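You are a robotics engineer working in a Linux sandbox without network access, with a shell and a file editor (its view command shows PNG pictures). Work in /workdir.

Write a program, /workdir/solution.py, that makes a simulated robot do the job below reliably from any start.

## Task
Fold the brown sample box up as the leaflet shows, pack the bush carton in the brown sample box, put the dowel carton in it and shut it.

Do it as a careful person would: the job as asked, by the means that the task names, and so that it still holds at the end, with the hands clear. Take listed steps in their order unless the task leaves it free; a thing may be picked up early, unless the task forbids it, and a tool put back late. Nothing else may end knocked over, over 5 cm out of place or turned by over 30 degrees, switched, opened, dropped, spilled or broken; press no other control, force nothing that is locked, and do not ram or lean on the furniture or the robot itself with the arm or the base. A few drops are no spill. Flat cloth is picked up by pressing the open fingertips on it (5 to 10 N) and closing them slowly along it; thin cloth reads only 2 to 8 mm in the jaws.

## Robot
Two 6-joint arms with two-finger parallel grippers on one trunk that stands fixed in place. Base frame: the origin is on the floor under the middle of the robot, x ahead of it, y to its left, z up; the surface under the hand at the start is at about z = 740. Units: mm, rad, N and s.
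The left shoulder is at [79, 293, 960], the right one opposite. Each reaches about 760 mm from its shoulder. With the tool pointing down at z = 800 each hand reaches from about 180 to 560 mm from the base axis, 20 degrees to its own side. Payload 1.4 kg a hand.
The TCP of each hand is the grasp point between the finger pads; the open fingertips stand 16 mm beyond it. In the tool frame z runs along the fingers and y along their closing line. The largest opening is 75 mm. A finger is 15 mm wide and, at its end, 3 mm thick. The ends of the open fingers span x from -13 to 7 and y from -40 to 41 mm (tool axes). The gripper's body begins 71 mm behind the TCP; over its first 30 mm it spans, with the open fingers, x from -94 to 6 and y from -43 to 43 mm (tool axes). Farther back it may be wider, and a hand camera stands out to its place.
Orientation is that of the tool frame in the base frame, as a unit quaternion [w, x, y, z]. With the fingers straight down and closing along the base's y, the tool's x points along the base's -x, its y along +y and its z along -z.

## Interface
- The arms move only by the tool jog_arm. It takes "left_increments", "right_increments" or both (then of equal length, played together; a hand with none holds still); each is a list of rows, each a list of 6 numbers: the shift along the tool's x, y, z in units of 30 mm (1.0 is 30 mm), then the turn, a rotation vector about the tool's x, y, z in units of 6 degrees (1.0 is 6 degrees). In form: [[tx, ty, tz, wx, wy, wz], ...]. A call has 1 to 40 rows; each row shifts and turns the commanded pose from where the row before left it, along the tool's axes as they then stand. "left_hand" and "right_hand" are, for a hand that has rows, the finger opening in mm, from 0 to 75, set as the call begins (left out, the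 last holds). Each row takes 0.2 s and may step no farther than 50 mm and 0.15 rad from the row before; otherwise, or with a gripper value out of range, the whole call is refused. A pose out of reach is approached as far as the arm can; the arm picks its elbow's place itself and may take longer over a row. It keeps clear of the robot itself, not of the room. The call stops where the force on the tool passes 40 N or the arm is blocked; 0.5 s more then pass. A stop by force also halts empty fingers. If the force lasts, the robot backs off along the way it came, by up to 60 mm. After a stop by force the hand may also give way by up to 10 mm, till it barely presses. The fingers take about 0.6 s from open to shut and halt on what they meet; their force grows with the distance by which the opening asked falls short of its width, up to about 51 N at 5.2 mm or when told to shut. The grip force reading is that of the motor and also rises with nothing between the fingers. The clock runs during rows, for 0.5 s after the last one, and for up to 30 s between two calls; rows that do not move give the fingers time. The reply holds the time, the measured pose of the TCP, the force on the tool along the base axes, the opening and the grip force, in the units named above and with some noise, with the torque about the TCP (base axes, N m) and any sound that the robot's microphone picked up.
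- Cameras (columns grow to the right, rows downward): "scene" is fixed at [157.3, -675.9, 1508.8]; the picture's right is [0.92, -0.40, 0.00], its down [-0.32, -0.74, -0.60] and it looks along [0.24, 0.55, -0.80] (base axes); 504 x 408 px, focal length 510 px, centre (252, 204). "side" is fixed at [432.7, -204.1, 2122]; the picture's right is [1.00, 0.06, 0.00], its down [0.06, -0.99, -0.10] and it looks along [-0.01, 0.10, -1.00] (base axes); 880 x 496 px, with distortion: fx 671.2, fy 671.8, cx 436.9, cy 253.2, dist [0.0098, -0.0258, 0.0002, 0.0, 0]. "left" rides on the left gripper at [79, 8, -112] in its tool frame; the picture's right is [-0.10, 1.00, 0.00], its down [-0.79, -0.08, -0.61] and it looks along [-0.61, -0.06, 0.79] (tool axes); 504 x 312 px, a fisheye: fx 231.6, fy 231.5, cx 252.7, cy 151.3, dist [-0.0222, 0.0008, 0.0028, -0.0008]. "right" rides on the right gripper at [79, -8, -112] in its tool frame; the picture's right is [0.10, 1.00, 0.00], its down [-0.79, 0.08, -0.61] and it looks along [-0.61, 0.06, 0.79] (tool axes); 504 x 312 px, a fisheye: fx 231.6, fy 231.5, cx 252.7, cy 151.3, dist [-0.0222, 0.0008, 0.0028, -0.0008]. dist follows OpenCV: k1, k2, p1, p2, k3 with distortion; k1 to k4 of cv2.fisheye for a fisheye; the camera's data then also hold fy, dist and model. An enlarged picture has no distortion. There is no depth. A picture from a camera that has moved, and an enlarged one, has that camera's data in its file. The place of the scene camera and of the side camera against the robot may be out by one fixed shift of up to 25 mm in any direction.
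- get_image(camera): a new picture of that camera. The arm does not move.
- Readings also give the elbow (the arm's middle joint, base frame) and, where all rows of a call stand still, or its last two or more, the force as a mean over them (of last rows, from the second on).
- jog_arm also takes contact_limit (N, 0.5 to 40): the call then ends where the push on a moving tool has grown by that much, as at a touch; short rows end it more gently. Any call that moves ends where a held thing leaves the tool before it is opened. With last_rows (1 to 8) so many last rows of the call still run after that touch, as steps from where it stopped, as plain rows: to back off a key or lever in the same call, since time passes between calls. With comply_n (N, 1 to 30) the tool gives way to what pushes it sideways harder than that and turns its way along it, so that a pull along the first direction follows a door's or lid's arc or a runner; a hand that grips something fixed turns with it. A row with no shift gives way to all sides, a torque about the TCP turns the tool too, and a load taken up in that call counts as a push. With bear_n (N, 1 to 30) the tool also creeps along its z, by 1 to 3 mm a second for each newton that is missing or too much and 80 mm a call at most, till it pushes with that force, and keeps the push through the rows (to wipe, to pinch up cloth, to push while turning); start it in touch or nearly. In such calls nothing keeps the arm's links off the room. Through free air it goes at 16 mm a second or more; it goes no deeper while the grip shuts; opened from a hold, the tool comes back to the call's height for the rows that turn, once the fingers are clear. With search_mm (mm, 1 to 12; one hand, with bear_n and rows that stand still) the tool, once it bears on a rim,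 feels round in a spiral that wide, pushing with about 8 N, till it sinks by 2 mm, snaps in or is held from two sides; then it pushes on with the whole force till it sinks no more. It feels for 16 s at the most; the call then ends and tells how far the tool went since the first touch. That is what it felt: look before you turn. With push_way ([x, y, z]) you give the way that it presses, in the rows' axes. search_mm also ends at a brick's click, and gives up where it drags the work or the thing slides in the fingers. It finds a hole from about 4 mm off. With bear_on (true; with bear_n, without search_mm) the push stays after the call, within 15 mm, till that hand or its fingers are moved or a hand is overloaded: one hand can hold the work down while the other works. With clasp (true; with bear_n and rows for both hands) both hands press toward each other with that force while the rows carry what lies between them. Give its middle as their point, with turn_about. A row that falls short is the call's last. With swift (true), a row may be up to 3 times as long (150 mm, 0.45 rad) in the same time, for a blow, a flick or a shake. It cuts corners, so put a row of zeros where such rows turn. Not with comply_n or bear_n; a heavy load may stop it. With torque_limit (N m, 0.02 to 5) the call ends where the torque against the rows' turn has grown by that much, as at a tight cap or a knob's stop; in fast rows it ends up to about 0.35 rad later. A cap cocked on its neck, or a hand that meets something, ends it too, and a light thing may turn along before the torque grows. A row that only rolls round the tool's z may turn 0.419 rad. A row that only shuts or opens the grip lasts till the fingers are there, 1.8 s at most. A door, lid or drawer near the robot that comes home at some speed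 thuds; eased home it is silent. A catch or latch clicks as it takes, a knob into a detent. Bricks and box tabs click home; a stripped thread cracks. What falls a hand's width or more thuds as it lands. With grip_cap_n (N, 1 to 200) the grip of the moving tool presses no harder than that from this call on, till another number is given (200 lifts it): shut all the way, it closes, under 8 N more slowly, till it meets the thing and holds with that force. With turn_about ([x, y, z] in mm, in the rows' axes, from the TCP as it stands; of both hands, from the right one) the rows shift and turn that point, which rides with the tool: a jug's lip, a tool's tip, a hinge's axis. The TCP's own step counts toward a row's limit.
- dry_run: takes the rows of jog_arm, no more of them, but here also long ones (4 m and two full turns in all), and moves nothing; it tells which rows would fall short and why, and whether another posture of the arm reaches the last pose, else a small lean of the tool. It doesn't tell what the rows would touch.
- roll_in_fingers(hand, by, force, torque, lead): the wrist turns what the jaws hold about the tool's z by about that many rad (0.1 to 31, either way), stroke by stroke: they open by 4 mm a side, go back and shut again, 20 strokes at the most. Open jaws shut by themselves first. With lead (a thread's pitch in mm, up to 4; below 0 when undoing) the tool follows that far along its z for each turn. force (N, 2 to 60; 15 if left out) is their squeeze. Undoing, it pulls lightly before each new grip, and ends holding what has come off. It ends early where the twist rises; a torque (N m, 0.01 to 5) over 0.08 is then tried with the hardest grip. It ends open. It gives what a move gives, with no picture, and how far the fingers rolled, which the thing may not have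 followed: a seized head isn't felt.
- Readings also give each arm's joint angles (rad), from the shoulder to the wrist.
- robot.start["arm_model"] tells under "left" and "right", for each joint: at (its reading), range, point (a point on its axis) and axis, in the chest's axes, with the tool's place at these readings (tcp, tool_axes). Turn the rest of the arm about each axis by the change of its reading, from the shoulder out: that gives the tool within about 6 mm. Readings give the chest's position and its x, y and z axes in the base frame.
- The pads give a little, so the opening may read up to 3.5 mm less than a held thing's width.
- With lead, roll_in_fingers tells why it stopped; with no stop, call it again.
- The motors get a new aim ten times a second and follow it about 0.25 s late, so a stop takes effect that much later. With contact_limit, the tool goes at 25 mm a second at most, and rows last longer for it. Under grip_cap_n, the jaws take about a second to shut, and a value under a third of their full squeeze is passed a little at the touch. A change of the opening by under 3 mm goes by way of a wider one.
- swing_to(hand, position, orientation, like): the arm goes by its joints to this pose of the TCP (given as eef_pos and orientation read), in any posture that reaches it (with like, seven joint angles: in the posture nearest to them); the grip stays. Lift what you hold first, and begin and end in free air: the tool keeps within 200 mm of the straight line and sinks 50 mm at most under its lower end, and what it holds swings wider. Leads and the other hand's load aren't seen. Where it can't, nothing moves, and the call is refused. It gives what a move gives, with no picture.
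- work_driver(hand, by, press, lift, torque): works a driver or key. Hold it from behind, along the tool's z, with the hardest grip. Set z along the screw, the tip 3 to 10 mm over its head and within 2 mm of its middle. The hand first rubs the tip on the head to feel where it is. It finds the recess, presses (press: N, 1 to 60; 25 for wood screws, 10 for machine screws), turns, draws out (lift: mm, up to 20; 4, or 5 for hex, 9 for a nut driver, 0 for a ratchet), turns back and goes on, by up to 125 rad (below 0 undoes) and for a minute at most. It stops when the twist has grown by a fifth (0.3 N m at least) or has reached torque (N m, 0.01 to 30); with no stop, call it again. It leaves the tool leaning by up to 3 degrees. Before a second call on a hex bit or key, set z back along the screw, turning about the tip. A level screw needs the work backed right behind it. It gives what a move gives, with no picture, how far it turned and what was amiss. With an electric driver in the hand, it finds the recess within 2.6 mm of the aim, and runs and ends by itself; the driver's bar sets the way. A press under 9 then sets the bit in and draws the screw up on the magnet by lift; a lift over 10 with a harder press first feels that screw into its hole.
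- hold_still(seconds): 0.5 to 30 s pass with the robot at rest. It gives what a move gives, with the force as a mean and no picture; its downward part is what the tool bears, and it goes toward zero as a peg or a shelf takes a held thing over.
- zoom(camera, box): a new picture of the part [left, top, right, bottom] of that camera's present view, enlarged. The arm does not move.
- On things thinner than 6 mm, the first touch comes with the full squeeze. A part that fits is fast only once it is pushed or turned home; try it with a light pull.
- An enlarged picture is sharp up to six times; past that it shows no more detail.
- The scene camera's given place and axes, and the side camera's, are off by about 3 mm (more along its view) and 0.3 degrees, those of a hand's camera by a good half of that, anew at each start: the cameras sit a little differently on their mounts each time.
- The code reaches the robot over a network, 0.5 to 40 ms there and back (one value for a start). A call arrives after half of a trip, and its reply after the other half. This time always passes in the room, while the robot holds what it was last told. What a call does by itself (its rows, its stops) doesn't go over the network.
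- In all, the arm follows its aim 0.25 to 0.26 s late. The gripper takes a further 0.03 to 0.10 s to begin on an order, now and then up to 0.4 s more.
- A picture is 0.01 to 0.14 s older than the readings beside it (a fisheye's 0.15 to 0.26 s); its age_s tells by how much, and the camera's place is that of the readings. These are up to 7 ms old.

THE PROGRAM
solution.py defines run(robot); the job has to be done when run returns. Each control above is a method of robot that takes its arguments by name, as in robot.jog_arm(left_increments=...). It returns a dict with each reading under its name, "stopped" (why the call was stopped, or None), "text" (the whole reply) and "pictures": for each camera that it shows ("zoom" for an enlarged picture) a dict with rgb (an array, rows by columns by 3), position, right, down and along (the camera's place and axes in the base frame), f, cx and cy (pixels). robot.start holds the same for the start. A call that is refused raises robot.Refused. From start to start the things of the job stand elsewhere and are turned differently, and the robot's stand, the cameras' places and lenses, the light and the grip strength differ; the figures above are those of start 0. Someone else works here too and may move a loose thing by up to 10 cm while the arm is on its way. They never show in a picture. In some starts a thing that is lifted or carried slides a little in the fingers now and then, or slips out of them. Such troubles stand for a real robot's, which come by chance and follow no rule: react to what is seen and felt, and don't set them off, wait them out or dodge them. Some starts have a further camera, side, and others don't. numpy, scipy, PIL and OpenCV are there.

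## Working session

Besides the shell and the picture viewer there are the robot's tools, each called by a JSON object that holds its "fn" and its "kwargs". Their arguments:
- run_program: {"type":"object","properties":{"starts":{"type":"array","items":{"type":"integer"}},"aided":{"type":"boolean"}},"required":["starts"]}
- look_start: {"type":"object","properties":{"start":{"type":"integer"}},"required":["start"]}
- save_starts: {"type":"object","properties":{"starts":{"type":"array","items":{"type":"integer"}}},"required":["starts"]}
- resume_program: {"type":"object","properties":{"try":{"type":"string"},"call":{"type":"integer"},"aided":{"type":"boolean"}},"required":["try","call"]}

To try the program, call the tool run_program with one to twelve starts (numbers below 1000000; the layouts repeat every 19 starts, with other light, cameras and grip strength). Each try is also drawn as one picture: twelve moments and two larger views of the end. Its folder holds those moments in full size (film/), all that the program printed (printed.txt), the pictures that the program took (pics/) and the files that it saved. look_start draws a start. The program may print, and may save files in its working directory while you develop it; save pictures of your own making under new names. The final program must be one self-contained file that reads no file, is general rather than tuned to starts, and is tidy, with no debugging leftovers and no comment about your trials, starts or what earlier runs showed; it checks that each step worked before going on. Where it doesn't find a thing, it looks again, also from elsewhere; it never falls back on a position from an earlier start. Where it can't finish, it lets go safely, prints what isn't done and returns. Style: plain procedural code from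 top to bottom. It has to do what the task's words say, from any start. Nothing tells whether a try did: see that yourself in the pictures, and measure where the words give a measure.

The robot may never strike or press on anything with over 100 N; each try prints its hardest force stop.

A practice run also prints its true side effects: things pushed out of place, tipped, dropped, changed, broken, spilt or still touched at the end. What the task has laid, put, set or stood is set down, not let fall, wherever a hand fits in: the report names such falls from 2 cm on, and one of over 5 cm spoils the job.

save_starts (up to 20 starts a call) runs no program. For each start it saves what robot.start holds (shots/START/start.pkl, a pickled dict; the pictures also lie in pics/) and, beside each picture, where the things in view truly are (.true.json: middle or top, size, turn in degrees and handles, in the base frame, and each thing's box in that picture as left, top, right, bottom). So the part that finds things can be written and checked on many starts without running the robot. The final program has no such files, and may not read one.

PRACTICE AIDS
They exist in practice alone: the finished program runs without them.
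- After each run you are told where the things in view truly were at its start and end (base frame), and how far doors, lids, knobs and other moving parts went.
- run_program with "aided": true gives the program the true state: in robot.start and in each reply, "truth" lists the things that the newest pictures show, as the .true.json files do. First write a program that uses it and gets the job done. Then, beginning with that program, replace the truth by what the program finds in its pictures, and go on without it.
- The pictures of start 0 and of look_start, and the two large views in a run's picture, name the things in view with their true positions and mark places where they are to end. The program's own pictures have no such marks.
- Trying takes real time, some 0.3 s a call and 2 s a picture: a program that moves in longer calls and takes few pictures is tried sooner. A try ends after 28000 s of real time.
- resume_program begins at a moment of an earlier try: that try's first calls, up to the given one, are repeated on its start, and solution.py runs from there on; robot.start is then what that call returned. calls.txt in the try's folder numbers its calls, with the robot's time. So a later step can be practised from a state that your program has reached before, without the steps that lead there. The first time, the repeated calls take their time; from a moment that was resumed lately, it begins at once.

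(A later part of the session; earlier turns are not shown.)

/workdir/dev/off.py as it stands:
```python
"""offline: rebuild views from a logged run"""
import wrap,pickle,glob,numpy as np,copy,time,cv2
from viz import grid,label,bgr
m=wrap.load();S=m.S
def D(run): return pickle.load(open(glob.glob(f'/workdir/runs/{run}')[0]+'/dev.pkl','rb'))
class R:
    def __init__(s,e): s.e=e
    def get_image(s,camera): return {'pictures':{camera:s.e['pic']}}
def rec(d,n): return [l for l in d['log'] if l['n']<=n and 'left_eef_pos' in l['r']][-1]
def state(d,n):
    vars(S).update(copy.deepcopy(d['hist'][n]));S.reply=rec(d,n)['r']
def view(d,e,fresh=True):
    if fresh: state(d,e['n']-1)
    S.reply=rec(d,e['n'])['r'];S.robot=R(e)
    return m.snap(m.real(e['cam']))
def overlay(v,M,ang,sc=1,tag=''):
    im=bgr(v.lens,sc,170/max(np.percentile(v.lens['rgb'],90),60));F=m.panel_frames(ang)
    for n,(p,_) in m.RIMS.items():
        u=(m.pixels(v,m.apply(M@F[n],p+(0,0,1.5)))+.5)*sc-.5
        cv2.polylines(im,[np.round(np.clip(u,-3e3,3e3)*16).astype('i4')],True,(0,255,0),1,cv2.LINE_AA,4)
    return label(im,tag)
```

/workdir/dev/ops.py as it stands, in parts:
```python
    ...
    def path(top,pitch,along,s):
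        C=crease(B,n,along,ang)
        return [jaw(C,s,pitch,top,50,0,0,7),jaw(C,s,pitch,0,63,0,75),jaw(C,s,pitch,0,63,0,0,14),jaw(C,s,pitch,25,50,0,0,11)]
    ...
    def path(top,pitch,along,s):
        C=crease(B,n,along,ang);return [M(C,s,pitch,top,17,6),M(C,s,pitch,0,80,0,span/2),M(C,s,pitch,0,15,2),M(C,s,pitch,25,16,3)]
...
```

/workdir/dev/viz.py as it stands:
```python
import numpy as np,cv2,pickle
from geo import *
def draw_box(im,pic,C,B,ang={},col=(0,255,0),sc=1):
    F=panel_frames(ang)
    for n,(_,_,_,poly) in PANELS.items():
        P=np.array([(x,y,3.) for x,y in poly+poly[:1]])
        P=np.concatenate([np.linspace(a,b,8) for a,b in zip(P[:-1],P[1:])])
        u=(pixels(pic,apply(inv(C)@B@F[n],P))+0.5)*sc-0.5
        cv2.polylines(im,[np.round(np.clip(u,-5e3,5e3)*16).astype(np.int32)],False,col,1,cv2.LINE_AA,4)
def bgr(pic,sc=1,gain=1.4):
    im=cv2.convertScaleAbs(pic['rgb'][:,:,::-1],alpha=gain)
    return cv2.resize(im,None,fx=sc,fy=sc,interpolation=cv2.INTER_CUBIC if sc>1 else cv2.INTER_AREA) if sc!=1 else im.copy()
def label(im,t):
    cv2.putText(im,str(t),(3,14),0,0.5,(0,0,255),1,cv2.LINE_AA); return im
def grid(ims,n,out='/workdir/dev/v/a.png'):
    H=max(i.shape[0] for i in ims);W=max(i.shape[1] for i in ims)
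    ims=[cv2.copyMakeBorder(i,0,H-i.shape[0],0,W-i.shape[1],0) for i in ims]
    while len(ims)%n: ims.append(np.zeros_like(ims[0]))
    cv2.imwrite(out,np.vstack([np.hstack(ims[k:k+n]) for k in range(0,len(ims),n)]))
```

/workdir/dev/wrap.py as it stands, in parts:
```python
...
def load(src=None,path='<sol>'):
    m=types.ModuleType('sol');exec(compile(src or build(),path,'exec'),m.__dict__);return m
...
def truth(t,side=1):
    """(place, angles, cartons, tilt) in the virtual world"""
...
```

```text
truly, parts that move: brown sample box right lid wing turns from 90 (shut) to 0 (open) degrees: 0 at the start, 0 to 152 on the way, 90.2 at the end; brown sample box right back ear turns from 90 (shut) to 0 (open) degrees: 0 at the start, -8.8 to 151.6 on the way, 89.6 at the end; brown sample box lid turns from 90 (shut) to 0 (open) degrees: 0 at the start, -0.3 to 92.9 on the way, 92.9 at the end; brown sample box lid flap turns from 90 (shut) to 0 (open) degrees: 0 at the start, 0 to 114.8 on the way, 87.2 at the end; brown sample box back wall turns from 90 (shut) to 0 (open) degrees: -0 at the start, -1.5 to 90.4 on the way, 89.5 at the end; brown sample box right side turns from 90 (shut) to 0 (open) degrees: -0 at the start, -0 to 140.4 on the way, 89.6 at the end; brown sample box left lid wing turns from 90 (shut) to 0 (open) degrees: 0 at the start, 0 to 156.5 on the way, 88.1 at the end; brown sample box left back ear turns from 90 (shut) to 0 (open) degrees: 0 at the start, -10.2 to 153.5 on the way, 89.6 at the end
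== find_blank True call 12 t9 [ 443 -338  164]
== park_cartons True call 41 t54 [ 443 -338  164]
== lay_out_blank True call 81 t118 [345 -43 180]
== fold_sides True call 234 t385 [410 -21 176]
== fold_ears True call 340 t598 [372 -22 176]
  [392] ['roll_front', 'lock_front'] heard: click, click
== fold_front True call 399 t741 [376 -26 175]
  [578] ['attempt', 'flatten'] stopped in row 1 (right hand): the force on the tool passed its limit at 40 N (the readings are from after the stop); the commanded pose is now the measured one
flatten: stopped in row 1 (right hand): the force on the tool passed its limit at 40 N (the readings are from after the stop); the commanded pose is now the measured one
== crease_lid True call 677 t1207 [377 -11 177]
== raise_back True call 705 t1272 [377 -11 177]
== pack_bush True call 720 t1293 [377 -11 177]
== pack_dowel True call 735 t1314 [377 -11 177]
== shut_box True call 767 t1375 [377 -13 177]
wall 1006 near side:90 far side:90 near front ear:90 far front ear:90 front:90 top:80 inner:99 back:90 lid:93 near wing:90 far wing:88 flap:87

start 2: the program ran to its end; ended at 1341 s after 764 calls; force stops 1, the hardest at 40 N; side effects: none; picture: runs/074_start2/film.png
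truly, at the start (base frame, mm): brown sample box middle [294.0, -165.0, 741.0], turned -157.0 degrees; bush carton middle [613.0, 251.0, 748.0], turned -139.0 degrees; brown sample box inside top [294.0, -167.0, 743.0], turned -157.0 degrees; dowel carton middle [513.0, 175.0, 748.0], turned 87.0 degrees; brown sample box front wall middle [253.0, -69.0, 741.0], turned to -0.0 degrees (shut 90.0, open 0.0); brown sample box back wall middle [334.0, -261.0, 741.0], turned to -0.0 degrees (shut 90.0, open 0.0); brown sample box right side middle [184.0, -211.0, 741.0], turned to -0.0 degrees (shut 90.0, open 0.0); brown sample box wall top middle [241.0, -40.0, 741.0], turned to -0.0 degrees (shut 90.0, open 0.0); brown sample box left side middle [404.0, -119.0, 741.0], turned to -0.0 degrees (shut 90.0, open 0.0); brown sample box right front ear middle [144.0, -116.0, 741.0], turned to -0.0 degrees (shut 90.0, open 0.0); brown sample box left front ear middle [364.0, -25.0, 741.0], turned to -0.0 degrees (shut 90.0, open 0.0); brown sample box inner wall middle [230.0, -12.0, 741.0], turned to -0.0 degrees (shut 90.0, open 0.0); brown sample box right back ear middle [223.0, -306.0, 741.0], turned to 0.0 degrees (shut 90.0, open 0.0); brown sample box left back ear middle [443.0, -214.0, 741.0], turned to 0.0 degrees (shut 90.0, open 0.0); brown sample box lid middle [372.0, -353.0, 741.0], turned to 0.0 degrees (shut 90.0, open 0.0); brown sample box right lid wing middle [274.0, -397.0, 741.0], turned to 0.0 degrees (shut 90.0, open 0.0)
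truly, at the end (base frame, mm): brown sample box middle [375.0, -8.0, 741.0], turned 177.0 degrees; bush carton middle [409.0, -5.0, 751.0], turned 87.0 degrees; brown sample box inside top [375.0, -10.0, 743.0], turned 177.0 degrees; dowel carton middle [341.0, 1.0, 751.0], turned -93.0 degrees; brown sample box wall top middle [379.0, 65.0, 797.0], turned to 77.9 degrees (shut 90.0, open 0.0); brown sample box front wall middle [379.0, 68.0, 769.0], turned to 89.6 degrees (shut 90.0, open 0.0); brown sample box inner wall middle [378.0, 61.0, 771.0], turned to 101.2 degrees (shut 90.0, open 0.0); brown sample box lid flap middle [378.0, 57.0, 770.0], turned to 86.2 degrees (shut 90.0, open 0.0); brown sample box right front ear middle [316.0, 68.0, 769.0], turned to 89.6 degrees (shut 90.0, open 0.0); brown sample box left front ear middle [441.0, 62.0, 769.0], turned to 89.6 degrees (shut 90.0, open 0.0); brown sample box lid middle [375.0, -16.0, 795.0], turned to 93.7 degrees (shut 90.0, open 0.0); brown sample box right lid wing middle [287.0, -8.0, 774.0], turned to 88.1 degrees (shut 90.0, open 0.0); brown sample box right side middle [283.0, -4.0, 769.0], turned to 89.6 degrees (shut 90.0, open 0.0); brown sample box left lid wing middle [462.0, -17.0, 774.0], turned to 88.1 degrees (shut 90.0, open 0.0); brown sample box left side middle [467.0, -13.0, 769.0], turned to 89.6 degrees (shut 90.0, open 0.0); brown sample box back wall middle [371.0, -86.0, 769.0], turned to 87.8 degrees (shut 90.0, open 0.0)
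truly, parts that move: brown sample box front wall turns from 90 (shut) to 0 (open) degrees: -0 at the start, -1 to 92.6 on the way, 89.6 at the end; brown sample box back wall turns from 90 (shut) to 0 (open) degrees: -0 at the start, -1.1 to 90.4 on the way, 87.8 at the end; brown sample box right side turns from 90 (shut) to 0 (open) degrees: -0 at the start, -0 to 139.9 on the way, 89.6 at the end; brown sample box wall top turns from 90 (shut) to 0 (open) degrees: -0 at the start, -2 to 79.4 on the way, 77.9 at the end; brown sample box left side turns from 90 (shut) to 0 (open) degrees: -0 at the start, -0 to 142.5 on the way, 89.6 at the end; brown sample box right front ear turns from 90 (shut) to 0 (open) degrees: -0 at the start, -7.7 to 137 on the way, 89.6 at the end; brown sample box left front ear turns from 90 (shut) to 0 (open) degrees: -0 at the start, -13 to 137.4 on the way, 89.6 at the end; brown sample box inner wall turns from 90 (shut) to 0 (open) degrees: -0 at the start, -0 to 124.9 on the way, 101.2 at the end
== find_blank True call 12 t8 [ 294 -165  203]
== park_cartons True call 31 t41 [ 294 -165  202]
== lay_out_blank True call 61 t82 [334 -38 185]
  [76] ['attempt', 'lift'] stopped in row 3 (right hand): the arm was blocked (hand on something outside); the commanded pose is now the measured one
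lift: stopped in row 3 (right hand): the arm was blocked (hand on something outside); the commanded pose is now the measured one
== fold_sides True call 214 t340 [409 -22 173]
== fold_ears True call 357 t604 [369 -24 176]
  [374] ['roll_front', 'lock_front'] stopped in row 3 (left hand): the force on the tool passed its limit at 40 N (the readings are from after the stop); the commanded pose is now the measured one
roll_front: stopped in row 3 (left hand): the force on the tool passed its limit at 40 N (the readings are from after the stop); the commanded pose is now the measured one
look_along: the left hand cannot reach its goal
  [441] ['roll_front', 'lock_front'] heard: click, click
== fold_front True call 448 t813 [369 -20 177]
== crease_lid True call 674 t1173 [375  -8 177]
== raise_back True call 702 t1237 [375  -8 177]
== pack_bush True call 717 t1258 [375  -8 177]
== pack_dowel True call 732 t1280 [375  -8 177]
== shut_box True call 764 t1341 [375  -8 177]
wall 1002 near side:90 far side:90 near front ear:90 far front ear:90 front:90 top:78 inner:101 back:88 lid:94 near wing:88 far wing:88 flap:86

start 3: the program ran to its end; ended at 1586 s after 919 calls; force stops 1, the hardest at 40 N; side effects: none; picture: runs/074_start3/film.png
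truly, at the start (base frame, mm): brown sample box middle [352.0, -135.0, 741.0], turned 167.0 degrees; bush carton middle [612.0, 173.0, 748.0], turned -75.0 degrees; brown sample box inside top [351.0, -136.0, 743.0], turned 167.0 degrees; dowel carton middle [439.0, 100.0, 748.0], turned -34.0 degrees; brown sample box right side middle [235.0, -109.0, 741.0], turned to -0.0 degrees (shut 90.0, open 0.0); brown sample box back wall middle [329.0, -237.0, 741.0], turned to -0.0 degrees (shut 90.0, open 0.0); brown sample box front wall middle [374.0, -33.0, 741.0], turned to -0.0 degrees (shut 90.0, open 0.0); brown sample box right back ear middle [213.0, -209.0, 741.0], turned to 0.0 degrees (shut 90.0, open 0.0); brown sample box right front ear middle [258.0, -9.0, 741.0], turned to -0.0 degrees (shut 90.0, open 0.0); brown sample box wall top middle [381.0, -3.0, 741.0], turned to -0.0 degrees (shut 90.0, open 0.0); brown sample box left side middle [468.0, -161.0, 741.0], turned to -0.0 degrees (shut 90.0, open 0.0); brown sample box inner wall middle [388.0, 27.0, 741.0], turned to -0.0 degrees (shut 90.0, open 0.0); brown sample box left back ear middle [445.0, -261.0, 741.0], turned to 0.0 degrees (shut 90.0, open 0.0); brown sample box left front ear middle [490.0, -61.0, 741.0], turned to -0.0 degrees (shut 90.0, open 0.0); brown sample box lid middle [307.0, -333.0, 741.0], turned to 0.0 degrees (shut 90.0, open 0.0); brown sample box right lid wing middle [201.0, -313.0, 741.0], turned to 0.0 degrees (shut 90.0, open 0.0)
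truly, at the end (base frame, mm): brown sample box middle [382.0, 175.0, 741.0], turned 177.0 degrees; bush carton middle [415.0, 169.0, 751.0], turned -93.0 degrees; brown sample box inside top [382.0, 173.0, 743.0], turned 177.0 degrees; dowel carton middle [346.0, 171.0, 751.0], turned -93.0 degrees; brown sample box left back ear middle [441.0, 98.0, 770.0], turned to 89.3 degrees (shut 90.0, open 0.0); brown sample box lid middle [372.0, -27.0, 755.0], turned to 7.4 degrees (shut 90.0, open 0.0); brown sample box left lid wing middle [461.0, -31.0, 776.0], turned to 82.3 degrees (shut 90.0, open 0.0); brown sample box back wall middle [377.0, 71.0, 742.0], turned to 1.8 degrees (shut 90.0, open 0.0); brown sample box right back ear middle [315.0, 104.0, 770.0], turned to 88.6 degrees (shut 90.0, open 0.0); brown sample box right lid wing middle [281.0, -23.0, 776.0], turned to 78.8 degrees (shut 90.0, open 0.0); brown sample box lid flap middle [368.0, -105.0, 788.0], turned to 62.7 degrees (shut 90.0, open 0.0); brown sample box left side middle [474.0, 170.0, 769.0], turned to 88.6 degrees (shut 90.0, open 0.0); brown sample box right side middle [290.0, 180.0, 769.0], turned to 88.5 degrees (shut 90.0, open 0.0); brown sample box wall top middle [385.0, 248.0, 797.0], turned to 76.8 degrees (shut 90.0, open 0.0); brown sample box inner wall middle [385.0, 245.0, 771.0], turned to 102.2 degrees (shut 90.0, open 0.0); brown sample box front wall middle [386.0, 252.0, 769.0], turned to 89.6 degrees (shut 90.0, open 0.0)
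truly, parts that move: brown sample box right side turns from 90 (shut) to 0 (open) degrees: -0 at the start, -0 to 138.6 on the way, 88.5 at the end; brown sample box back wall turns from 90 (shut) to 0 (open) degrees: -0 at the start, -0.6 to 90.5 on the way, 1.8 at the end; brown sample box front wall turns from 90 (shut) to 0 (open) degrees: -0 at the start, -1.1 to 96.9 on the way, 89.6 at the end; brown sample box right back ear turns from 90 (shut) to 0 (open) degrees: 0 at the start, -5.6 to 151.3 on the way, 88.6 at the end; brown sample box right front ear turns from 90 (shut) to 0 (open) degrees: -0 at the start, -5.5 to 136.8 on the way, 89.8 at the end; brown sample box wall top turns from 90 (shut) to 0 (open) degrees: -0 at the start, -0.7 to 79.5 on the way, 76.8 at the end; brown sample box left side turns from 90 (shut) to 0 (open) degrees: -0 at the start, -0 to 142.1 on the way, 88.6 at the end; brown sample box inner wall turns from 90 (shut) to 0 (open) degrees: -0 at the start, -0 to 123.2 on the way, 102.2 at the end
== find_blank True call 12 t8 [ 352 -135  167]
== park_cartons True call 39 t51 [ 352 -135  168]
== lay_out_blank True call 69 t90 [345 -44 180]
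== fold_sides True call 207 t328 [411 -25 174]
== fold_ears True call 312 t539 [370 -25 176]
  [374] ['roll_front', 'lock_front'] heard: click, click
== fold_front True call 381 t698 [373 -24 176]
== crease_lid True call 707 t1208 [376  -9 177]
== raise_back True call 735 t1272 [376  -9 177]
== pack_bush True call 750 t1291 [376  -9 177]
== pack_dowel True call 765 t1313 [376  -9 177]
  [784] ['fold_flap_in', 'fold'] stopped in row 2 (left hand): the force on the tool passed its limit at 40 N (the readings are from after the stop); the commanded pose is now the measured one
tuck_lid: stopped in row 2 (left hand): the force on the tool passed its limit at 40 N (the readings are from after the stop); the commanded pose is now the measured one
  [826] ['attempt', 'tuck_lid'] left hand out of reach, approached as far as the arm can: row 9 (row 9: the arm would meet the other arm; short by 15.0 mm and 0.0 rad)
tuck_lid: a row fell short
overlook: the box is not to be seen
overlook: the box is not to be seen
== shut_box True call 919 t1586 [382 175 177]
wall 1143 near side:88 far side:89 near back ear:89 far back ear:89 front:90 top:77 inner:102 back:2 lid:7 near wing:79 far wing:82 flap:63

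start 5: the program ran to its end; ended at 1478 s after 887 calls; force stops 1, the hardest at 52 N; side effects: sb bushes on the floor; sb dowels on the floor; picture: runs/074_start5/film.png
truly, at the start (base frame, mm): brown sample box middle [363.0, -188.0, 741.0], turned 159.0 degrees; bush carton middle [588.0, 42.0, 748.0], turned -2.0 degrees; brown sample box inside top [362.0, -189.0, 743.0], turned 159.0 degrees; dowel carton middle [428.0, -23.0, 751.0], turned -98.0 degrees; brown sample box back wall middle [326.0, -285.0, 741.0], turned to -0.0 degrees (shut 90.0, open 0.0); brown sample box right side middle [251.0, -146.0, 741.0], turned to -0.0 degrees (shut 90.0, open 0.0); brown sample box right back ear middle [215.0, -242.0, 741.0], turned to 0.0 degrees (shut 90.0, open 0.0); brown sample box left side middle [474.0, -230.0, 741.0], turned to 0.0 degrees (shut 90.0, open 0.0); brown sample box left back ear middle [438.0, -326.0, 741.0], turned to 0.0 degrees (shut 90.0, open 0.0); brown sample box front wall middle [399.0, -90.0, 741.0], turned to -0.0 degrees (shut 90.0, open 0.0); brown sample box lid middle [291.0, -378.0, 741.0], turned to 0.0 degrees (shut 90.0, open 0.0); brown sample box right front ear middle [287.0, -50.0, 741.0], turned to -0.0 degrees (shut 90.0, open 0.0); brown sample box right lid wing middle [189.0, -343.0, 741.0], turned to 0.0 degrees (shut 90.0, open 0.0); brown sample box wall top middle [410.0, -61.0, 741.0], turned to -0.0 degrees (shut 90.0, open 0.0); brown sample box left front ear middle [510.0, -134.0, 741.0], turned to -0.0 degrees (shut 90.0, open 0.0); brown sample box left lid wing middle [391.0, -419.0, 741.0], turned to 0.0 degrees (shut 90.0, open 0.0)
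truly, at the end (base frame, mm): brown sample box middle [513.0, 237.0, 57.0], turned 172.0 degrees; bush carton middle [559.0, 533.0, 8.0], turned -15.0 degrees; dowel carton middle [354.0, 576.0, 8.0], turned 164.0 degrees; box leaflet middle [654.0, -306.0, 873.0], turned -95.0 degrees; shim carton middle [755.0, 58.0, 762.0], turned -90.0 degrees; shim carton middle [755.0, 0.0, 762.0], turned -92.0 degrees; shim carton middle [755.0, 116.0, 762.0], turned -88.0 degrees
truly, parts that move: brown sample box back wall turns from 90 (shut) to 0 (open) degrees: -0 at the start, -44.8 to 90.5 on the way, -21.3 at the end; brown sample box right side turns from 90 (shut) to 0 (open) degrees: -0 at the start, -0 to 137.8 on the way, 88.6 at the end; brown sample box right back ear turns from 90 (shut) to 0 (open) degrees: 0 at the start, -4.9 to 150.9 on the way, 88.4 at the end; brown sample box left side turns from 90 (shut) to 0 (open) degrees: 0 at the start, 0 to 140.7 on the way, 88.6 at the end; brown sample box left back ear turns from 90 (shut) to 0 (open) degrees: 0 at the start, -12.4 to 152.4 on the way, 89.3 at the end; brown sample box front wall turns from 90 (shut) to 0 (open) degrees: -0 at the start, -0.8 to 93.5 on the way, 89.6 at the end; brown sample box lid turns from 90 (shut) to 0 (open) degrees: 0 at the start, -44.2 to 60.9 on the way, -42 at the end; brown sample box right front ear turns from 90 (shut) to 0 (open) degrees: -0 at the start, -4.9 to 138.2 on the way, 89.9 at the end
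== find_blank True call 12 t8 [ 363 -188  159]
== park_cartons True call 41 t55 [ 362 -188  159]
== lay_out_blank True call 80 t115 [342 -47 178]
== fold_sides True call 216 t329 [412 -29 174]
== fold_ears True call 321 t536 [369 -30 177]
  [372] ['roll_front', 'lock_front'] heard: click, click
== fold_front True call 379 t674 [372 -36 176]
== crease_lid True call 669 t1130 [377 -10 177]
== raise_back True call 697 t1195 [377 -10 177]
== pack_bush True call 712 t1214 [377 -10 177]
== pack_dowel True call 730 t1236 [377 -10 177]
  [750] ['fold_flap_in', 'fold'] stopped in row 2 (left hand): the force on the tool passed its limit at 52 N (the readings are from after the stop); the commanded pose is now the measured one
tuck_lid: stopped in row 2 (left hand): the force on the tool passed its limit at 52 N (the readings are from after the stop); the commanded pose is now the measured one
tuck_lid: the box is not where it should be
see_box: the box is not to be seen
  [802] ['attempt', 'tuck_lid'] heard: thud, thud
see_box: the box is not to be seen
see_box: the box is not to be seen
see_box: the box is not to be seen
see_box: the box is not to be seen
see_box: the box is not to be seen
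== shut_box False call 887 t1478 
wall 1121
```

```bash
cd /workdir/dev; for s in 18 0 3 5 1 2 17 15; do echo == $s; grep "look" ../runs/074_start$s/notes.txt | grep "flap" | sed 's/look //; s/d\[[^]]*\]//; s/[nf]bear [0-9/]*//' | cut -c1-90 | awk '{a[NR]=$0} /lid/ && !d {print a[NR-1]; print; d=1}'; done; python3 tr.py 074_start0 707 735 | cut -c1-150
```

```text
== 18
739 t1229 r  [370 -10 178]   flap 48/49 
806 t1352 l  [373 -34 177]   lid 51/40 flap 72/48 
== 0
640 t1069 r  [375 -12 178]    flap 46/48 
707 t1192 l  [374 -12 177]   lid 53/55 flap 45/46 
== 3
707 t1208 r  [372 -10 178]    flap 53/54 
774 t1332 l  [375 -30 176]   lid 50/39 flap 71/53 
== 5
669 t1130 r  [373  -7 177]    flap 46/48 
739 t1255 l  [376 -26 176]   lid 51/39 flap 72/46 
== 1
677 t1207 r  [375 -13 177]    flap 54/56 
744 t1333 l  [374 -12 177]   lid 52/54 flap 54/54 
== 2
674 t1173 r  [376 -13 178]    flap 50/52 
741 t1300 l  [375 -12 177]   lid 52/54 flap 49/50 
== 17
759 t1302 r  [372 -14 177]    flap 47/48 
826 t1427 l  [375 -12 176]   lid 50/52 flap 45/46 
== 15
591 t1040 r  [375  -8 177]    flap 51/54 
658 t1170 l  [377  -8 177]   lid 55/54 flap 53/51 
708 tuck_lid l [  1 -26 178][  1 -67 158] w45 G0 F4  [379 -14 177]  
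709 tuck_lid l [  0 -27 151][  0 -68 132] w45 G0 F2 flap:49   
710 travel r [ -1  71 147] w0 G40 F4    
711 travel r [ 1 98 91] w0 G39 F1    
712 stand_behind r [ 0 85 17] w0 G40 F1    
713 stand_behind r [ 3 82 -1] w0 G39 F16    
714 fold l [  0 -27 145][  0 -68 126] w45 G0 F3 back:88 lid:58 flap:59   
715 fold l [  0 -19 138][  0 -60 118] w45 G1 F5 back:83 lid:62 flap:74   
716 fold l [  0 -16 129][ -1 -57 109] w45 G0 F7 lid:64 flap:85 [379 -16 177]  
717 fold l [  0 -12 120][ -1 -52 101] w45 G1 F5 lid:66 flap:99   
718 fold l [  0  -9 109][  0 -49  88] w45 G1 F4 lid:68 flap:111   
719 fold l [  0 -11  97][  0 -51  77] w45 G1 F4 back:86 lid:72 [379 -17 177]  
720 fold l [  0 -13  92][  0 -53  72] w45 G1 F3 lid:75   
721 fold l [ -1  -6 103][ -1 -46  83] w45 G2 F5 lid:70 flap:118   
722 fold l [  0  -6 102][ -1 -46  82] w45 G1 F2    
723 fold l [  0 -10  92][ -1 -51  72] w45 G1 F6 lid:74 flap:114   
724 fold l [  0  -1 103][ -1 -41  83] w45 G1 F6 lid:71 flap:127   
725 fold l [  0  -1 103][ -1 -42  83] w45 G1 F4    
726 fold l [-1 -4 94][ -1 -44  74] w45 G2 F1 flap:122   
727 fingers l [ 0  2 96][ -1 -51  70] w60 G0 F2 flap:111   
728 retreat l [  1 -46 195][   0 -100  167] w60 G0 F3 lid:45 flap:71   
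729 fingers r [ 2 84 -1][ 2 30 21] w59 G0 F16 back:71 lid:40 [381  47 178]  
730 retreat r [ 16 168  72][ 16 108  82] w60 G0 F3 back:63 lid:42   
731 travel r [ 78 393 240][ 82 333 233] w60 G0 F4    
732 travel l [ -1 -68 134][  -1 -140  113] w75 G0 F1    
734 travel l [  -1 -111   69] w0 G39 F7 r [  2 305 130] w0 G40 F3 back:49   
735 swing_lid l [ -1 -80  51] w0 G38 F2    
```

```bash
cd /workdir/dev; python3 tr.py 074_start18 806 830 | cut -c1-150;  python3 tr.py 074_start3 774 790 | cut -c1-150; python3 tr.py 074_start5 739 756 | cut -c1-150
```

```text
807 tuck_lid l [ -1 -46 166][  0 -91 150] w48 G14 F12 back:88 lid:42 flap:53 [376   4 179]  
808 tuck_lid l [ -1 -46 164][  0 -89 147] w47 G16 F13    
809 travel r [ -1  72 147] w0 G45 F3 back:79 lid:48 flap:61 [378  -3 177]  
810 travel r [  0 100  91] w0 G45 F6    
811 stand_behind r [-1 85 16] w0 G45 F1    
812 stand_behind r [ 3 82 -2] w0 G45 F14    
813 fold l [ -4 -19 171][ -4 -59 149] w46 G12 F10 back:72 lid:51 flap:68   
814 fold l [ -7 -11 166][ -8 -52 144] w47 G18 F17 flap:74 [381  -8 176]  
815 fold l [ -7   8 145][ -8 -31 121] w46 G12 F13 back:70 flap:109 [382 -11 176]  
816 fold l [ -2   8 114][ -3 -33  92] w47 G11 F12 back:78 lid:46 nwing:76 flap:77 [381  -3 175]  
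817 fold l [ -2   0 116][ -3 -41  94] w46 G13 F13 back:85 lid:37   
818 fold l [ -2  -3 115][ -2 -44  92] w46 G15 F17 back:88 lid:35   
819 fold l [  0  -6 111][ -1 -47  88] w47 G19 F21 lid:37   
820 fold l [ -2   6 121][ -3 -32  97] w45 G0 F3 back:82 lid:41   stopped in row 5 (left hand): the held thing left the tool; 
821 fold l [ -1   7 120][ -3 -32  97] w45 G2 F9 r [ 3 84 -3] w0 G45 F17 flap:75   
822 fold l [ -3   5 118][ -4 -35  95] w46 G6 F7 back:80 lid:43   
823 fold l [ -3   6 114][ -4 -34  90] w46 G11 F12 back:75 lid:50 flap:74   
824 fold l [ -2  12 121][ -3 -25  97] w45 G0 F6 lid:46 flap:78   stopped in row 3 (left hand): the held thing left the tool; 
825 fold l [ -1  13 119][ -2 -26  96] w45 G1 F4 r [ 4 84 -3] w0 G45 F17    
826 fold l [ -2  10 117][ -3 -30  95] w46 G4 F7 flap:76   
827 fold l [ -3   9 114][ -4 -30  91] w46 G8 F9 back:73 lid:51   
828 fingers l [ -5   9 107][ -5 -44  78] w60 G3 F8 back:77 flap:81   
829 retreat l [  5 -53 174][   6 -110  153] w60 G0 F2 back:84 lid:37 flap:55 [376  25 175]  
830 fingers r [ 3 85 -2][ 3 30 19] w59 G0 F20    
775 tuck_lid l [  2 -49 168][  3 -92 153] w46 G3 F11 nbear:89 back:88 lid:42 flap:66 [379  10 178]  
776 tuck_lid l [  2 -49 166][  4 -91 149] w45 G2 F17    
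777 travel r [ -1  71 147] w0 G40 F5 flap:71 [381 -13 176]  
778 travel r [  1 100  91] w0 G39 F2    
779 stand_behind r [-1 86 17] w0 G40 F3 back:86 lid:44   
780 stand_behind r [ 3 82 -2] w0 G40 F15    
781 fold l [ -3 -19 166][ -3 -59 144] w46 G3 F11 flap:74 [381 -26 176]  
782 fold l [ -4 -15 164][ -4 -55 142] w46 G3 F16  [382 -30 176]  
783 fold l [ -4 -12 162][ -4 -52 140] w45 G2 F27  [382 -32 176]  
784 fold l [ -1 -12 170][  0 -50 147] w45 G0 F5 back:84 flap:64   stopped in row 2 (left hand): the force on the tool passed i
785 retreat l [  0 -34 163][  0 -72 140] w45 G1 F5 flap:66   
786 fingers r [ 1 94  0][ 2 38 21] w59 G0 F4 back:80 lid:34 flap:120 [386  14 176]  
787 retreat r [  3 153  96][  3  96 112] w60 G0 F1 back:73 lid:40 flap:109   
788 travel r [ 67 378 231][ 71 319 231] w60 G0 F4    
789 travel l [ -2 -75 121][  -1 -148  105] w75 G0 F1 back:41 lid:21   
740 tuck_lid l [  0 -48 167][  1 -90 152] w45 G3 F9 nbear:89 back:88 lid:42 flap:55 [381   9 178]  
741 tuck_lid l [  0 -47 165][  1 -89 149] w45 G3 F15    
742 travel r [ -2  72 148] w0 G37 F4 back:84 lid:44 flap:49 [381 -10 177]  
743 travel r [ 0 99 91] w0 G37 F7    
744 stand_behind r [ 0 86 16] w0 G37 F1    
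745 stand_behind r [ 3 82 -2] w0 G37 F16    
746 fold l [ -3 -22 167][ -3 -62 146] w45 G1 F11 back:80 lid:48   
747 fold l [ -5  -9 165][ -6 -48 143] w45 G1 F15  [383 -24 176]  
748 fold l [ -5  -8 164][ -6 -47 141] w45 G2 F26    
749 fold l [ -3  -8 157][ -3 -47 134] w45 G2 F36    
750 fold l [  0  -5 170][  0 -42 146] w45 G0 F3 lid:46   stopped in row 2 (left hand): the force on the tool passed i
751 retreat l [ -1 -27 168][ -1 -64 143] w45 G1 F5 lid:48 [382  -9 176]  
752 fingers r [ 0 94  1][ 0 38 22] w59 G0 F4 lid:43 [387  17 177]  
753 retreat r [  2 153  95][  2  96 113] w60 G0 F2 back:76 lid:46   
754 travel r [ 71 382 231][ 75 323 231] w60 G0 F2    
755 travel l [ -7 -40 171][  -8 -109  140] w75 G0 F11 back:70 lid:52 nwing:76 [389  21 177]  
```

```bash
cd /workdir/dev; cat > /tmp/wg.py <<'E'
import sys;sys.path.insert(0,'/workdir/dev')
import wrap,glob,pickle
for run in sys.argv[1:]:
  for f in sorted(glob.glob(f'/workdir/runs/{run}*/dev.pkl')):
    d=pickle.load(open(f,'rb'));last={};out=[]
    if 'shut_box' not in d['marks']: continue
    for l in d['log']:
        side=d['hist'].get(l['n'],{}).get('side',1)
        p,a,c,_=wrap.truth(l['r'].get('truth'),side);last.update(a)
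        if l['n']==d['marks']['raise_back']: out.append('wings %.0f %.0f flap %.0f sides %.1f %.1f bears %.1f %.1f |'%tuple(last[k] for k in('near wing','far wing','flap','near side','far side','near back ear','far back ear')))
        if 'swing_lid' in l['stack'] and len(out)<6: out.append('y%.0f b%.0f l%.0f w%.0f,%.0f;'%(p[1],*[last[k] for k in('back','lid','near wing','far wing')]))
    print(f.split('/')[-2],out[0],*out[3:5])
E
python3 /tmp/wg.py 070 071 074; sed -n 1,60p off.py
```

```text
070_start10 wings 89 87 flap 48 sides 88.7 88.7 bears 87.5 88.5 | y-15 b38 l-0 w89,87; y-15 b38 l-0 w89,87;
070_start11 wings 91 88 flap 40 sides 88.7 88.7 bears 88.1 88.2 | y-33 b38 l0 w91,88; y-34 b38 l0 w91,88;
070_start12 wings 94 87 flap 41 sides 89.1 88.7 bears 87.5 88.5 | y-21 b39 l0 w94,87; y-21 b39 l0 w94,87;
071_start13 wings 94 86 flap 53 sides 88.8 88.7 bears 87.8 89.5 | y-8 b90 l52 w94,87; y-8 b90 l55 w94,87;
071_start16 wings 86 88 flap 52 sides 88.7 88.7 bears 88.4 89.0 | y-6 b90 l52 w87,88; y-7 b90 l54 w87,88;
074_start0 wings 89 88 flap 48 sides 88.8 88.6 bears 88.6 89.7 | y-14 b90 l53 w88,88; y-14 b90 l55 w88,88;
074_start1 wings 90 86 flap 56 sides 88.8 88.7 bears 88.5 89.5 | y-11 b90 l51 w90,87; y-11 b90 l54 w90,87;
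074_start15 wings 87 88 flap 54 sides 88.8 88.8 bears 83.6 88.7 | y-9 b90 l52 w87,87; y-9 b90 l54 w87,87;
074_start17 wings 88 83 flap 48 sides 88.8 88.7 bears 86.9 89.8 | y-17 b90 l50 w88,86; y-17 b90 l52 w88,87;
074_start18 wings 79 86 flap 49 sides 88.9 88.7 bears 88.3 87.5 | y-9 b90 l40 w78,86; y4 b90 l40 w78,86;
074_start2 wings 87 88 flap 52 sides 88.7 88.6 bears 87.5 89.8 | y-8 b90 l52 w87,88; y-8 b90 l54 w87,88;
074_start3 wings 79 88 flap 54 sides 88.7 88.6 bears 88.0 89.0 | y-8 b90 l40 w78,88; y10 b90 l39 w77,88;
074_start5 wings 79 87 flap 48 sides 89.0 88.7 bears 87.9 88.8 | y-8 b90 l40 w78,87; y9 b90 l39 w78,87;
"""offline: rebuild views from a logged run"""
import wrap,pickle,glob,numpy as np,copy,time,cv2
from viz import grid,label,bgr
m=wrap.load();S=m.S
def D(run): return pickle.load(open(glob.glob(f'/workdir/runs/{run}')[0]+'/dev.pkl','rb'))
class R:
    def __init__(s,e): s.e=e
    def get_image(s,camera): return {'pictures':{camera:s.e['pic']}}
def rec(d,n): return [l for l in d['log'] if l['n']<=n and 'left_eef_pos' in l['r']][-1]
def state(d,n):
    vars(S).update(copy.deepcopy(d['hist'][n]));S.reply=rec(d,n)['r']
def view(d,e,fresh=True):
    if fresh: state(d,e['n']-1)
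    S.reply=rec(d,e['n'])['r'];S.robot=R(e)
    return m.snap(m.real(e['cam']))
def overlay(v,M,ang,sc=1,tag=''):
    im=bgr(v.lens,sc,170/max(np.percentile(v.lens['rgb'],90),60));F=m.panel_frames(ang)
    for n,(p,_) in m.RIMS.items():
        u=(m.pixels(v,m.apply(M@F[n],p+(0,0,1.5)))+.5)*sc-.5
        cv2.polylines(im,[np.round(np.clip(u,-3e3,3e3)*16).astype('i4')],True,(0,255,0),1,cv2.LINE_AA,4)
    return label(im,tag)
```

```bash
cd /workdir/dev; cat > /tmp/fl.py <<'E'
import sys;sys.path.insert(0,'/workdir/dev')
from off import *
name=sys.argv[1]
for run in sys.argv[2:]:
  for f in sorted(glob.glob(f'/workdir/runs/{run}*/dev.pkl')):
    d=pickle.load(open(f,'rb'));last={};out=[];cur=None
    lo,hi=(d['marks'].get('crease_lid',1e9),d['marks'].get('raise_back',1e9)) if 'wing' in name else (d['marks'].get('fold_sides',1e9),d['marks'].get('fold_ears',1e9))
    for l in d['log']:
        side=d['hist'].get(l['n'],{}).get('side',1)
        p,a,c,_=wrap.truth(l['r'].get('truth'),side);old=last.get(name,0);last.update(a)
        if not lo<l['n']<=hi: continue
        k=[s for s in l['stack'] if s in('flatten','bend','lift')]
        if k:
            if cur is None: cur=[k[0][0],l['n'],old,old]
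            cur[3]=max(cur[3],last.get(name,0))
        elif cur:
            if cur[3]>cur[2]+6: out.append('%s%d:%.0f>%.0f'%(cur[0],cur[1],cur[3],last[name]) if cur[0]!='l' else 'l%.0f'%last[name])
            cur=None
    print(f.split('/')[-2],*out)
E
python3 /tmp/fl.py 'near wing' 070 071 074; python3 /tmp/fl.py 'far wing' 071 074
```

```text
070_start10 l22 l38 b516:83>45 b526:134>79 f536:128>79 f554:140>83 f573:150>89
070_start11 l21 l37 b471:134>78 f481:152>91
070_start12 l21 l36 b469:87>50 b492:131>77 f502:117>77 f533:140>83 f565:144>86 f598:157>94
070_start15 l12 l30 l45 b503:133>78 f513:150>89
071_start13 l16 l32 l54 b812:135>79 f822:134>80 f839:158>94
071_start14
071_start15
071_start16 l20 l32 l51 b848:135>79 f859:144>86
074_start0 l17 l34 b512:86>45 b535:133>78 f545:149>89
074_start1 l22 l37 b523:89>50 b533:134>78 f556:128>79 f597:152>91
074_start15 l7 l26 l41 b501:133>78 f511:147>87
074_start17 l20 l32 l39 b645:86>49 b668:134>78 f678:149>88
074_start18 l17 l34 b487:79>40 b510:136>79 f520:116>79 f551:118>79 f583:124>79 f615:115>79 f647:133>79
074_start2 l8 l26 l35 b585:134>78 f595:146>87
074_start3 l9 l28 l52 b505:134>79 f515:112>79 f546:119>79 f578:121>79 f610:128>79 f629:126>79
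074_start5 l21 l36 b473:90>52 b496:135>79 f506:116>79 f538:129>79 f557:128>79 f589:124>79
071_start13 l3 l23 l32 b739:147>86
071_start14
071_start15
071_start16 l7 l21 l16 l19 l36 b742:150>89
074_start0 l17 l25 l20 l20 l36 b458:150>89
074_start1 l2 l22 l31 b466:156>87
074_start15 l21 l36 b432:150>88
074_start17 l15 l28 l38 b545:145>85
074_start18 l21 l36 b432:148>86
074_start2 l6 l26 l18 l34 b516:150>88
074_start3 l7 l26 l33 b434:150>88
074_start5 l21 l35 b417:149>87
```

```bash
cd /workdir/dev; python3 tr.py 074_start3 515 533 | cut -c1-130; echo; python3 tr.py 074_start5 506 518 | cut -c1-130; echo; python3 tr.py 074_start0 545 560 | cut -c1-130; python3 tr.py 074_start0 535 542 | cut -c1-130; grep -n "choose" ../runs/074_start3/notes.txt | tail -8
```

```text
515 travel r [ 41 219  81][116 220  88] w75 G0 F4  [399 -18 178]  
516 flatten r [ 38 219   1][112 218  13] w75 G0 F12    
517 flatten r [ 37 219   1][101 219  39] w74 G0 F13    
518 flatten r [ 49 220   2][103 219  39] w66 G3 F10 nwing:72   
519 flatten r [ 63 221   1][107 220  35] w55 G1 F11 nwing:63   
520 flatten r [ 58 220   1][ 94 220  27] w44 G0 F8  [408 -13 181]  
521 flatten r [ 55 220   5][ 86 219  27] w38 G4 F10  [412 -11 182]  
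522 flatten r [ 56 220  10][ 81 219  28] w31 G7 F15 nwing:70 [414 -12 182]  
523 flatten r [ 64 220  22][ 86 220  40] w28 G0 F5 nwing:78 [411 -16 180]  stopped in row 1 (right hand): the held thing left the 
524 flatten l [ 130 -306  174][ 132 -381  174] w75 G0 F1 r [ 54 220  15][ 75 220  31] w26 G6 F16 nwing:83 [411 -13 181]  
525 flatten r [ 38 216   1][ 55 216  11] w20 G0 F12 nwing:112 [414 -12 183]  
526 flatten    
527 flatten r [ 38 215   1][ 66 215  18] w33 G0 F10 nwing:96   
528 flatten r [ 38 216   2][ 84 215  29] w53 G0 F10 nwing:79   
529 flatten r [ 38 216   2][102 215  39] w74 G0 F11    
530 flatten r [ 38 218  78][113 218  74] w75 G0 F4  [414 -13 183]  
531 travel r [  8 218  84][ 83 219  81] w75 G0 F2    
533 travel l [ 120 -315  174][ 116 -389  174] w75 G0 F0    

506 travel r [ 41 218  83][115 218  90] w74 G0 F2  [402 -30 178]  
507 flatten r [ 39 219   1][113 219  13] w74 G0 F12    
508 flatten r [ 37 219   2][101 219  39] w74 G0 F13    
509 flatten r [ 41 219   2][ 95 219  36] w64 G0 F12 nwing:81   
510 flatten r [ 46 219   2][ 91 219  32] w55 G0 F11  [402 -27 180]  
511 flatten r [ 56 220   5][ 93 219  32] w45 G4 F11    
512 flatten r [ 55 219   2][ 85 219  23] w37 G0 F9  [405 -22 184]  
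513 flatten r [ 53 218   2][ 77 218  19] w29 G0 F11 nwing:94 [406 -22 184]  
514 flatten r [ 53 218   2][ 73 218  16] w25 G0 F10 nwing:99   
515 flatten r [ 53 218   2][ 69 217  14] w20 G0 F11 nwing:105   
516 flatten r [ 53 218   2][ 66 218  11] w17 G0 F11 nwing:110   
517 flatten r [ 52 217   2][ 62 217   9] w12 G0 F11 nwing:116   
518 flatten    

545 travel r [ 42 218  82][116 218  89] w75 G0 F2  [406 -31 178]  
546 flatten r [ 38 219   2][112 219  14] w75 G0 F12    
547 flatten r [ 35 219   2][100 219  39] w74 G0 F14 nwing:81   
548 flatten r [ 38 220   2][ 93 220  36] w65 G0 F12 nwing:85 [407 -30 179]  
549 flatten r [ 41 220   2][ 87 219  31] w54 G0 F12 nwing:97   
550 flatten r [ 43 219   2][ 81 219  27] w45 G0 F11 nwing:108   
551 flatten r [ 44 219   2][ 74 219  22] w36 G0 F11 nwing:116   
552 flatten r [ 44 218   2][ 69 218  19] w30 G0 F10 nwing:123   
553 flatten r [ 45 218   2][ 66 218  16] w25 G0 F11 nwing:133   
554 flatten r [ 46 218   2][ 63 218  14] w21 G1 F11 nwing:141   
555 flatten r [ 46 218   2][ 60 218  11] w17 G0 F11 nwing:149   
556 flatten    
557 flatten r [ 47 219   3][ 71 218  19] w29 G0 F7 nwing:122   
558 flatten r [ 47 218   3][ 90 217  31] w51 G0 F7 nwing:93   
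559 flatten r [ 47 217   3][109 217  44] w74 G0 F9 nwing:89   
560 flatten r [ 48 219  83][123 219  83] w75 G0 F4    
535 travel r [ 77 222  82][134 222  82] w57 G0 F1  [401 -26 179]  
536 bend r [ 74 219  19][131 219  18] w57 G0 F1    
537 bend r [ 78 218  15][103 219  15] w25 G3 F4  [409 -21 182]  
538 bend r [ 59 218  17] w2 G27 F10 nwing:132 [414 -27 179]  
539 bend    
540 bend r [ 91 219  25] w2 G28 F14 nwing:80 [406 -31 178]  
541 fingers r [ 67 221  22][122 221  12] w56 G0 F2 nwing:78   
542 bend r [ 67 221  82][123 221  83] w56 G0 F3    
```

```bash
cd /workdir/dev; cat > /tmp/mv.py <<'E'
import sys;sys.path.insert(0,'/workdir/dev')
import wrap,glob,pickle,numpy as np
d=pickle.load(open(f'/workdir/runs/{sys.argv[1]}/dev.pkl','rb'));lp=None;last={}
for l in d['log']:
    h=d['hist'].get(l['n'],{});p,a,c,t=wrap.truth(l['r'].get('truth'),h.get('side',1));last.update(a)
    if l['n']<int(sys.argv[2]) or p is None: continue
    if lp is None or np.linalg.norm((p-lp)[:2])>8 or abs(p[2]-lp[2])>4:
        print(l['n'],'>'.join([f for f in l['stack'] if f not in('move','play','wait','attempt')][-3:]),p.round().astype(int),'think',h['place'].round().astype(int),'b%.0f l%.0f'%(last['back'],last['lid']),f'tilt{t:.0f}'*(t>2));lp=p
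        if t>40: break
E
python3 /tmp/mv.py 074_start0 728; echo; python3 /tmp/mv.py 074_start18 828; echo; python3 /tmp/mv.py 074_start3 786;  awk '$1>786' ../runs/074_start3/notes.txt | sed 's/look //; s/[nf]bear [0-9/]*//' | cut -c1-130
```

```text
728 shut_box>retreat [379 -17 177] think [374 -17 177] b86 l45 
729 shut_box>retreat>fingers [381  47 178] think [374 -17 177] b71 l40 
804 shut_box>tuck_lid [386  69 176] think [374 -38 176] b54 l34 
824 shut_box>retreat [383 103 176] think [373 -44 176] b33 l73 
828 shut_box>see_box>travel [383 188 178] think [373 -44 176] b22 l86 
830 overlook>rest>travel [366 291 158] think [373 -44 176] b15 l50 
847 overlook>rest>travel [316 407 158] think [373 -44 176] b29 l81 tilt13
864 overlook>rest>travel [307 449 163] think [373 -44 176] b-5 l29 tilt33

828 shut_box>retreat>fingers [381  -2 175] think [373 -41 177] b77 l50 
829 shut_box>retreat [376  25 175] think [373 -41 177] b84 l37 
835 tuck_lid>swing_lid>travel [406 139 178] think [393  31 177] b90 l40 
838 shut_box>tuck_lid>swing_lid [405 169 177] think [393  31 177] b87 l22 
841 shut_box>retreat [405 201 177] think [393  31 177] b90 l20 
847 carry>rest>travel [392 217 167] think [506 108 176] b41 l24 
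848 bring_to>carry>travel [312 349 176] think [506 108 176] b13 l18 tilt18

786 shut_box>retreat>fingers [386  14 176] think [374 -36 176] b80 l34 
794 shut_box>tuck_lid>swing_lid [386  43 177] think [376 -34 177] b71 l30 
797 shut_box>tuck_lid [392  81 176] think [378 -54 177] b56 l14 
834 bring_to>carry>travel [392  91 172] think [ 381 -177  176] b0 l26 
835 shut_box>bring_to>carry [399 109 170] think [ 381 -177  176] b0 l-0 
837 shut_box>bring_to>carry [467 222 147] think [ 381 -177  176] b0 l-0 
838 bring_to>carry>fingers [478 231 149] think [ 381 -177  176] b0 l-0 
861 shut_box>bring_to>carry [397 205 174] think [380  40 151] b2 l8 
871 shut_box>bring_to>carry [382 175 177] think [381  30 175] b2 l7 
790 t1352 l  [376 -34 177]  d[-10.  -48.2   1.1]  back 82/41 lid 3/21 
796 t1365 l  [378 -54 177]  d[ -7.9 -96.9  -0.4]  back 90/71 lid 31/30 flap 69/62 
819 t1407 l  [385 -50 169]  d[  -7.4 -133.3   -7.6]  back 91/38 lid 3/18 fwing 89/82 
825 t1420 l  [ 361 -186  173]  d[-31.8  90.9  -3.8]  back 90/4 lid 54/38 fwing 89/82 flap 83/69 
832 t1430 l  [ 381 -177  176]  d[-11.8  99.4  -0.8]  back 88/4 lid 54/27 fwing 89/82 flap 83/54 
842 t1452 r False [372  -8 177]  d[-110.4  119.4   25.4]  back 88/5 lid 54/18 fwing 89/82 flap 83/63 
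845 t1457 l False [372  -8 177]  d[-110.3  119.4   25.4]  back 88/5 lid 54/18 fwing 89/82 flap 83/63 
848 t1462 r False [372  -8 177]  d[-110.4  119.4   25.4]  back 88/5 lid 54/18 fwing 89/82 flap 83/63 
851 t1467 l False [372  -8 177]  d[-110.3  119.4   25.4]  back 88/5 lid 54/18 fwing 89/82 flap 83/63 
856 t1472 l  [380  40 151]  d[-102.7  167.4   -0.7]  back 74/5 lid 93/18 fwing 89/82 flap 83/63 
866 t1493 r  [381  30 175]  d[ -15.5 -175.     0.6]  lid 93/8 fwing 89/82 flap 83/63 
876 t1509 r False [372  -8 177]  d[ -9.8 177.    0. ]  back 74/2 lid 93/7 fwing 89/82 flap 83/63 
879 t1514 l False [372  -8 177]  d[ -9.8 177.    0.1]  back 74/2 lid 93/7 
882 t1518 r False [372  -8 177]  d[ -9.7 176.8   0.1]  lid 93/7 fwing 89/82 flap 83/63 
885 t1524 l False [372  -8 177]  d[ -9.8 177.2   0. ]  back 74/2 lid 93/7 fwing 89/82 flap 83/63 
890 t1529 l  [363 -44 177]  d[-19.  140.9  -0.3]  back 73/2 lid 92/7 fwing 89/82 
896 t1543 l  [386 -73 176]  d[  4.  111.7  -0.5]  back 90/2 lid 86/7 fwing 89/82 flap 48/63 
919 t1586 l  [376 -51 177]  d[ -6.2 133.8   0.3]  back 89/2 lid 89/7 fwing 89/82 flap 88/63 
```

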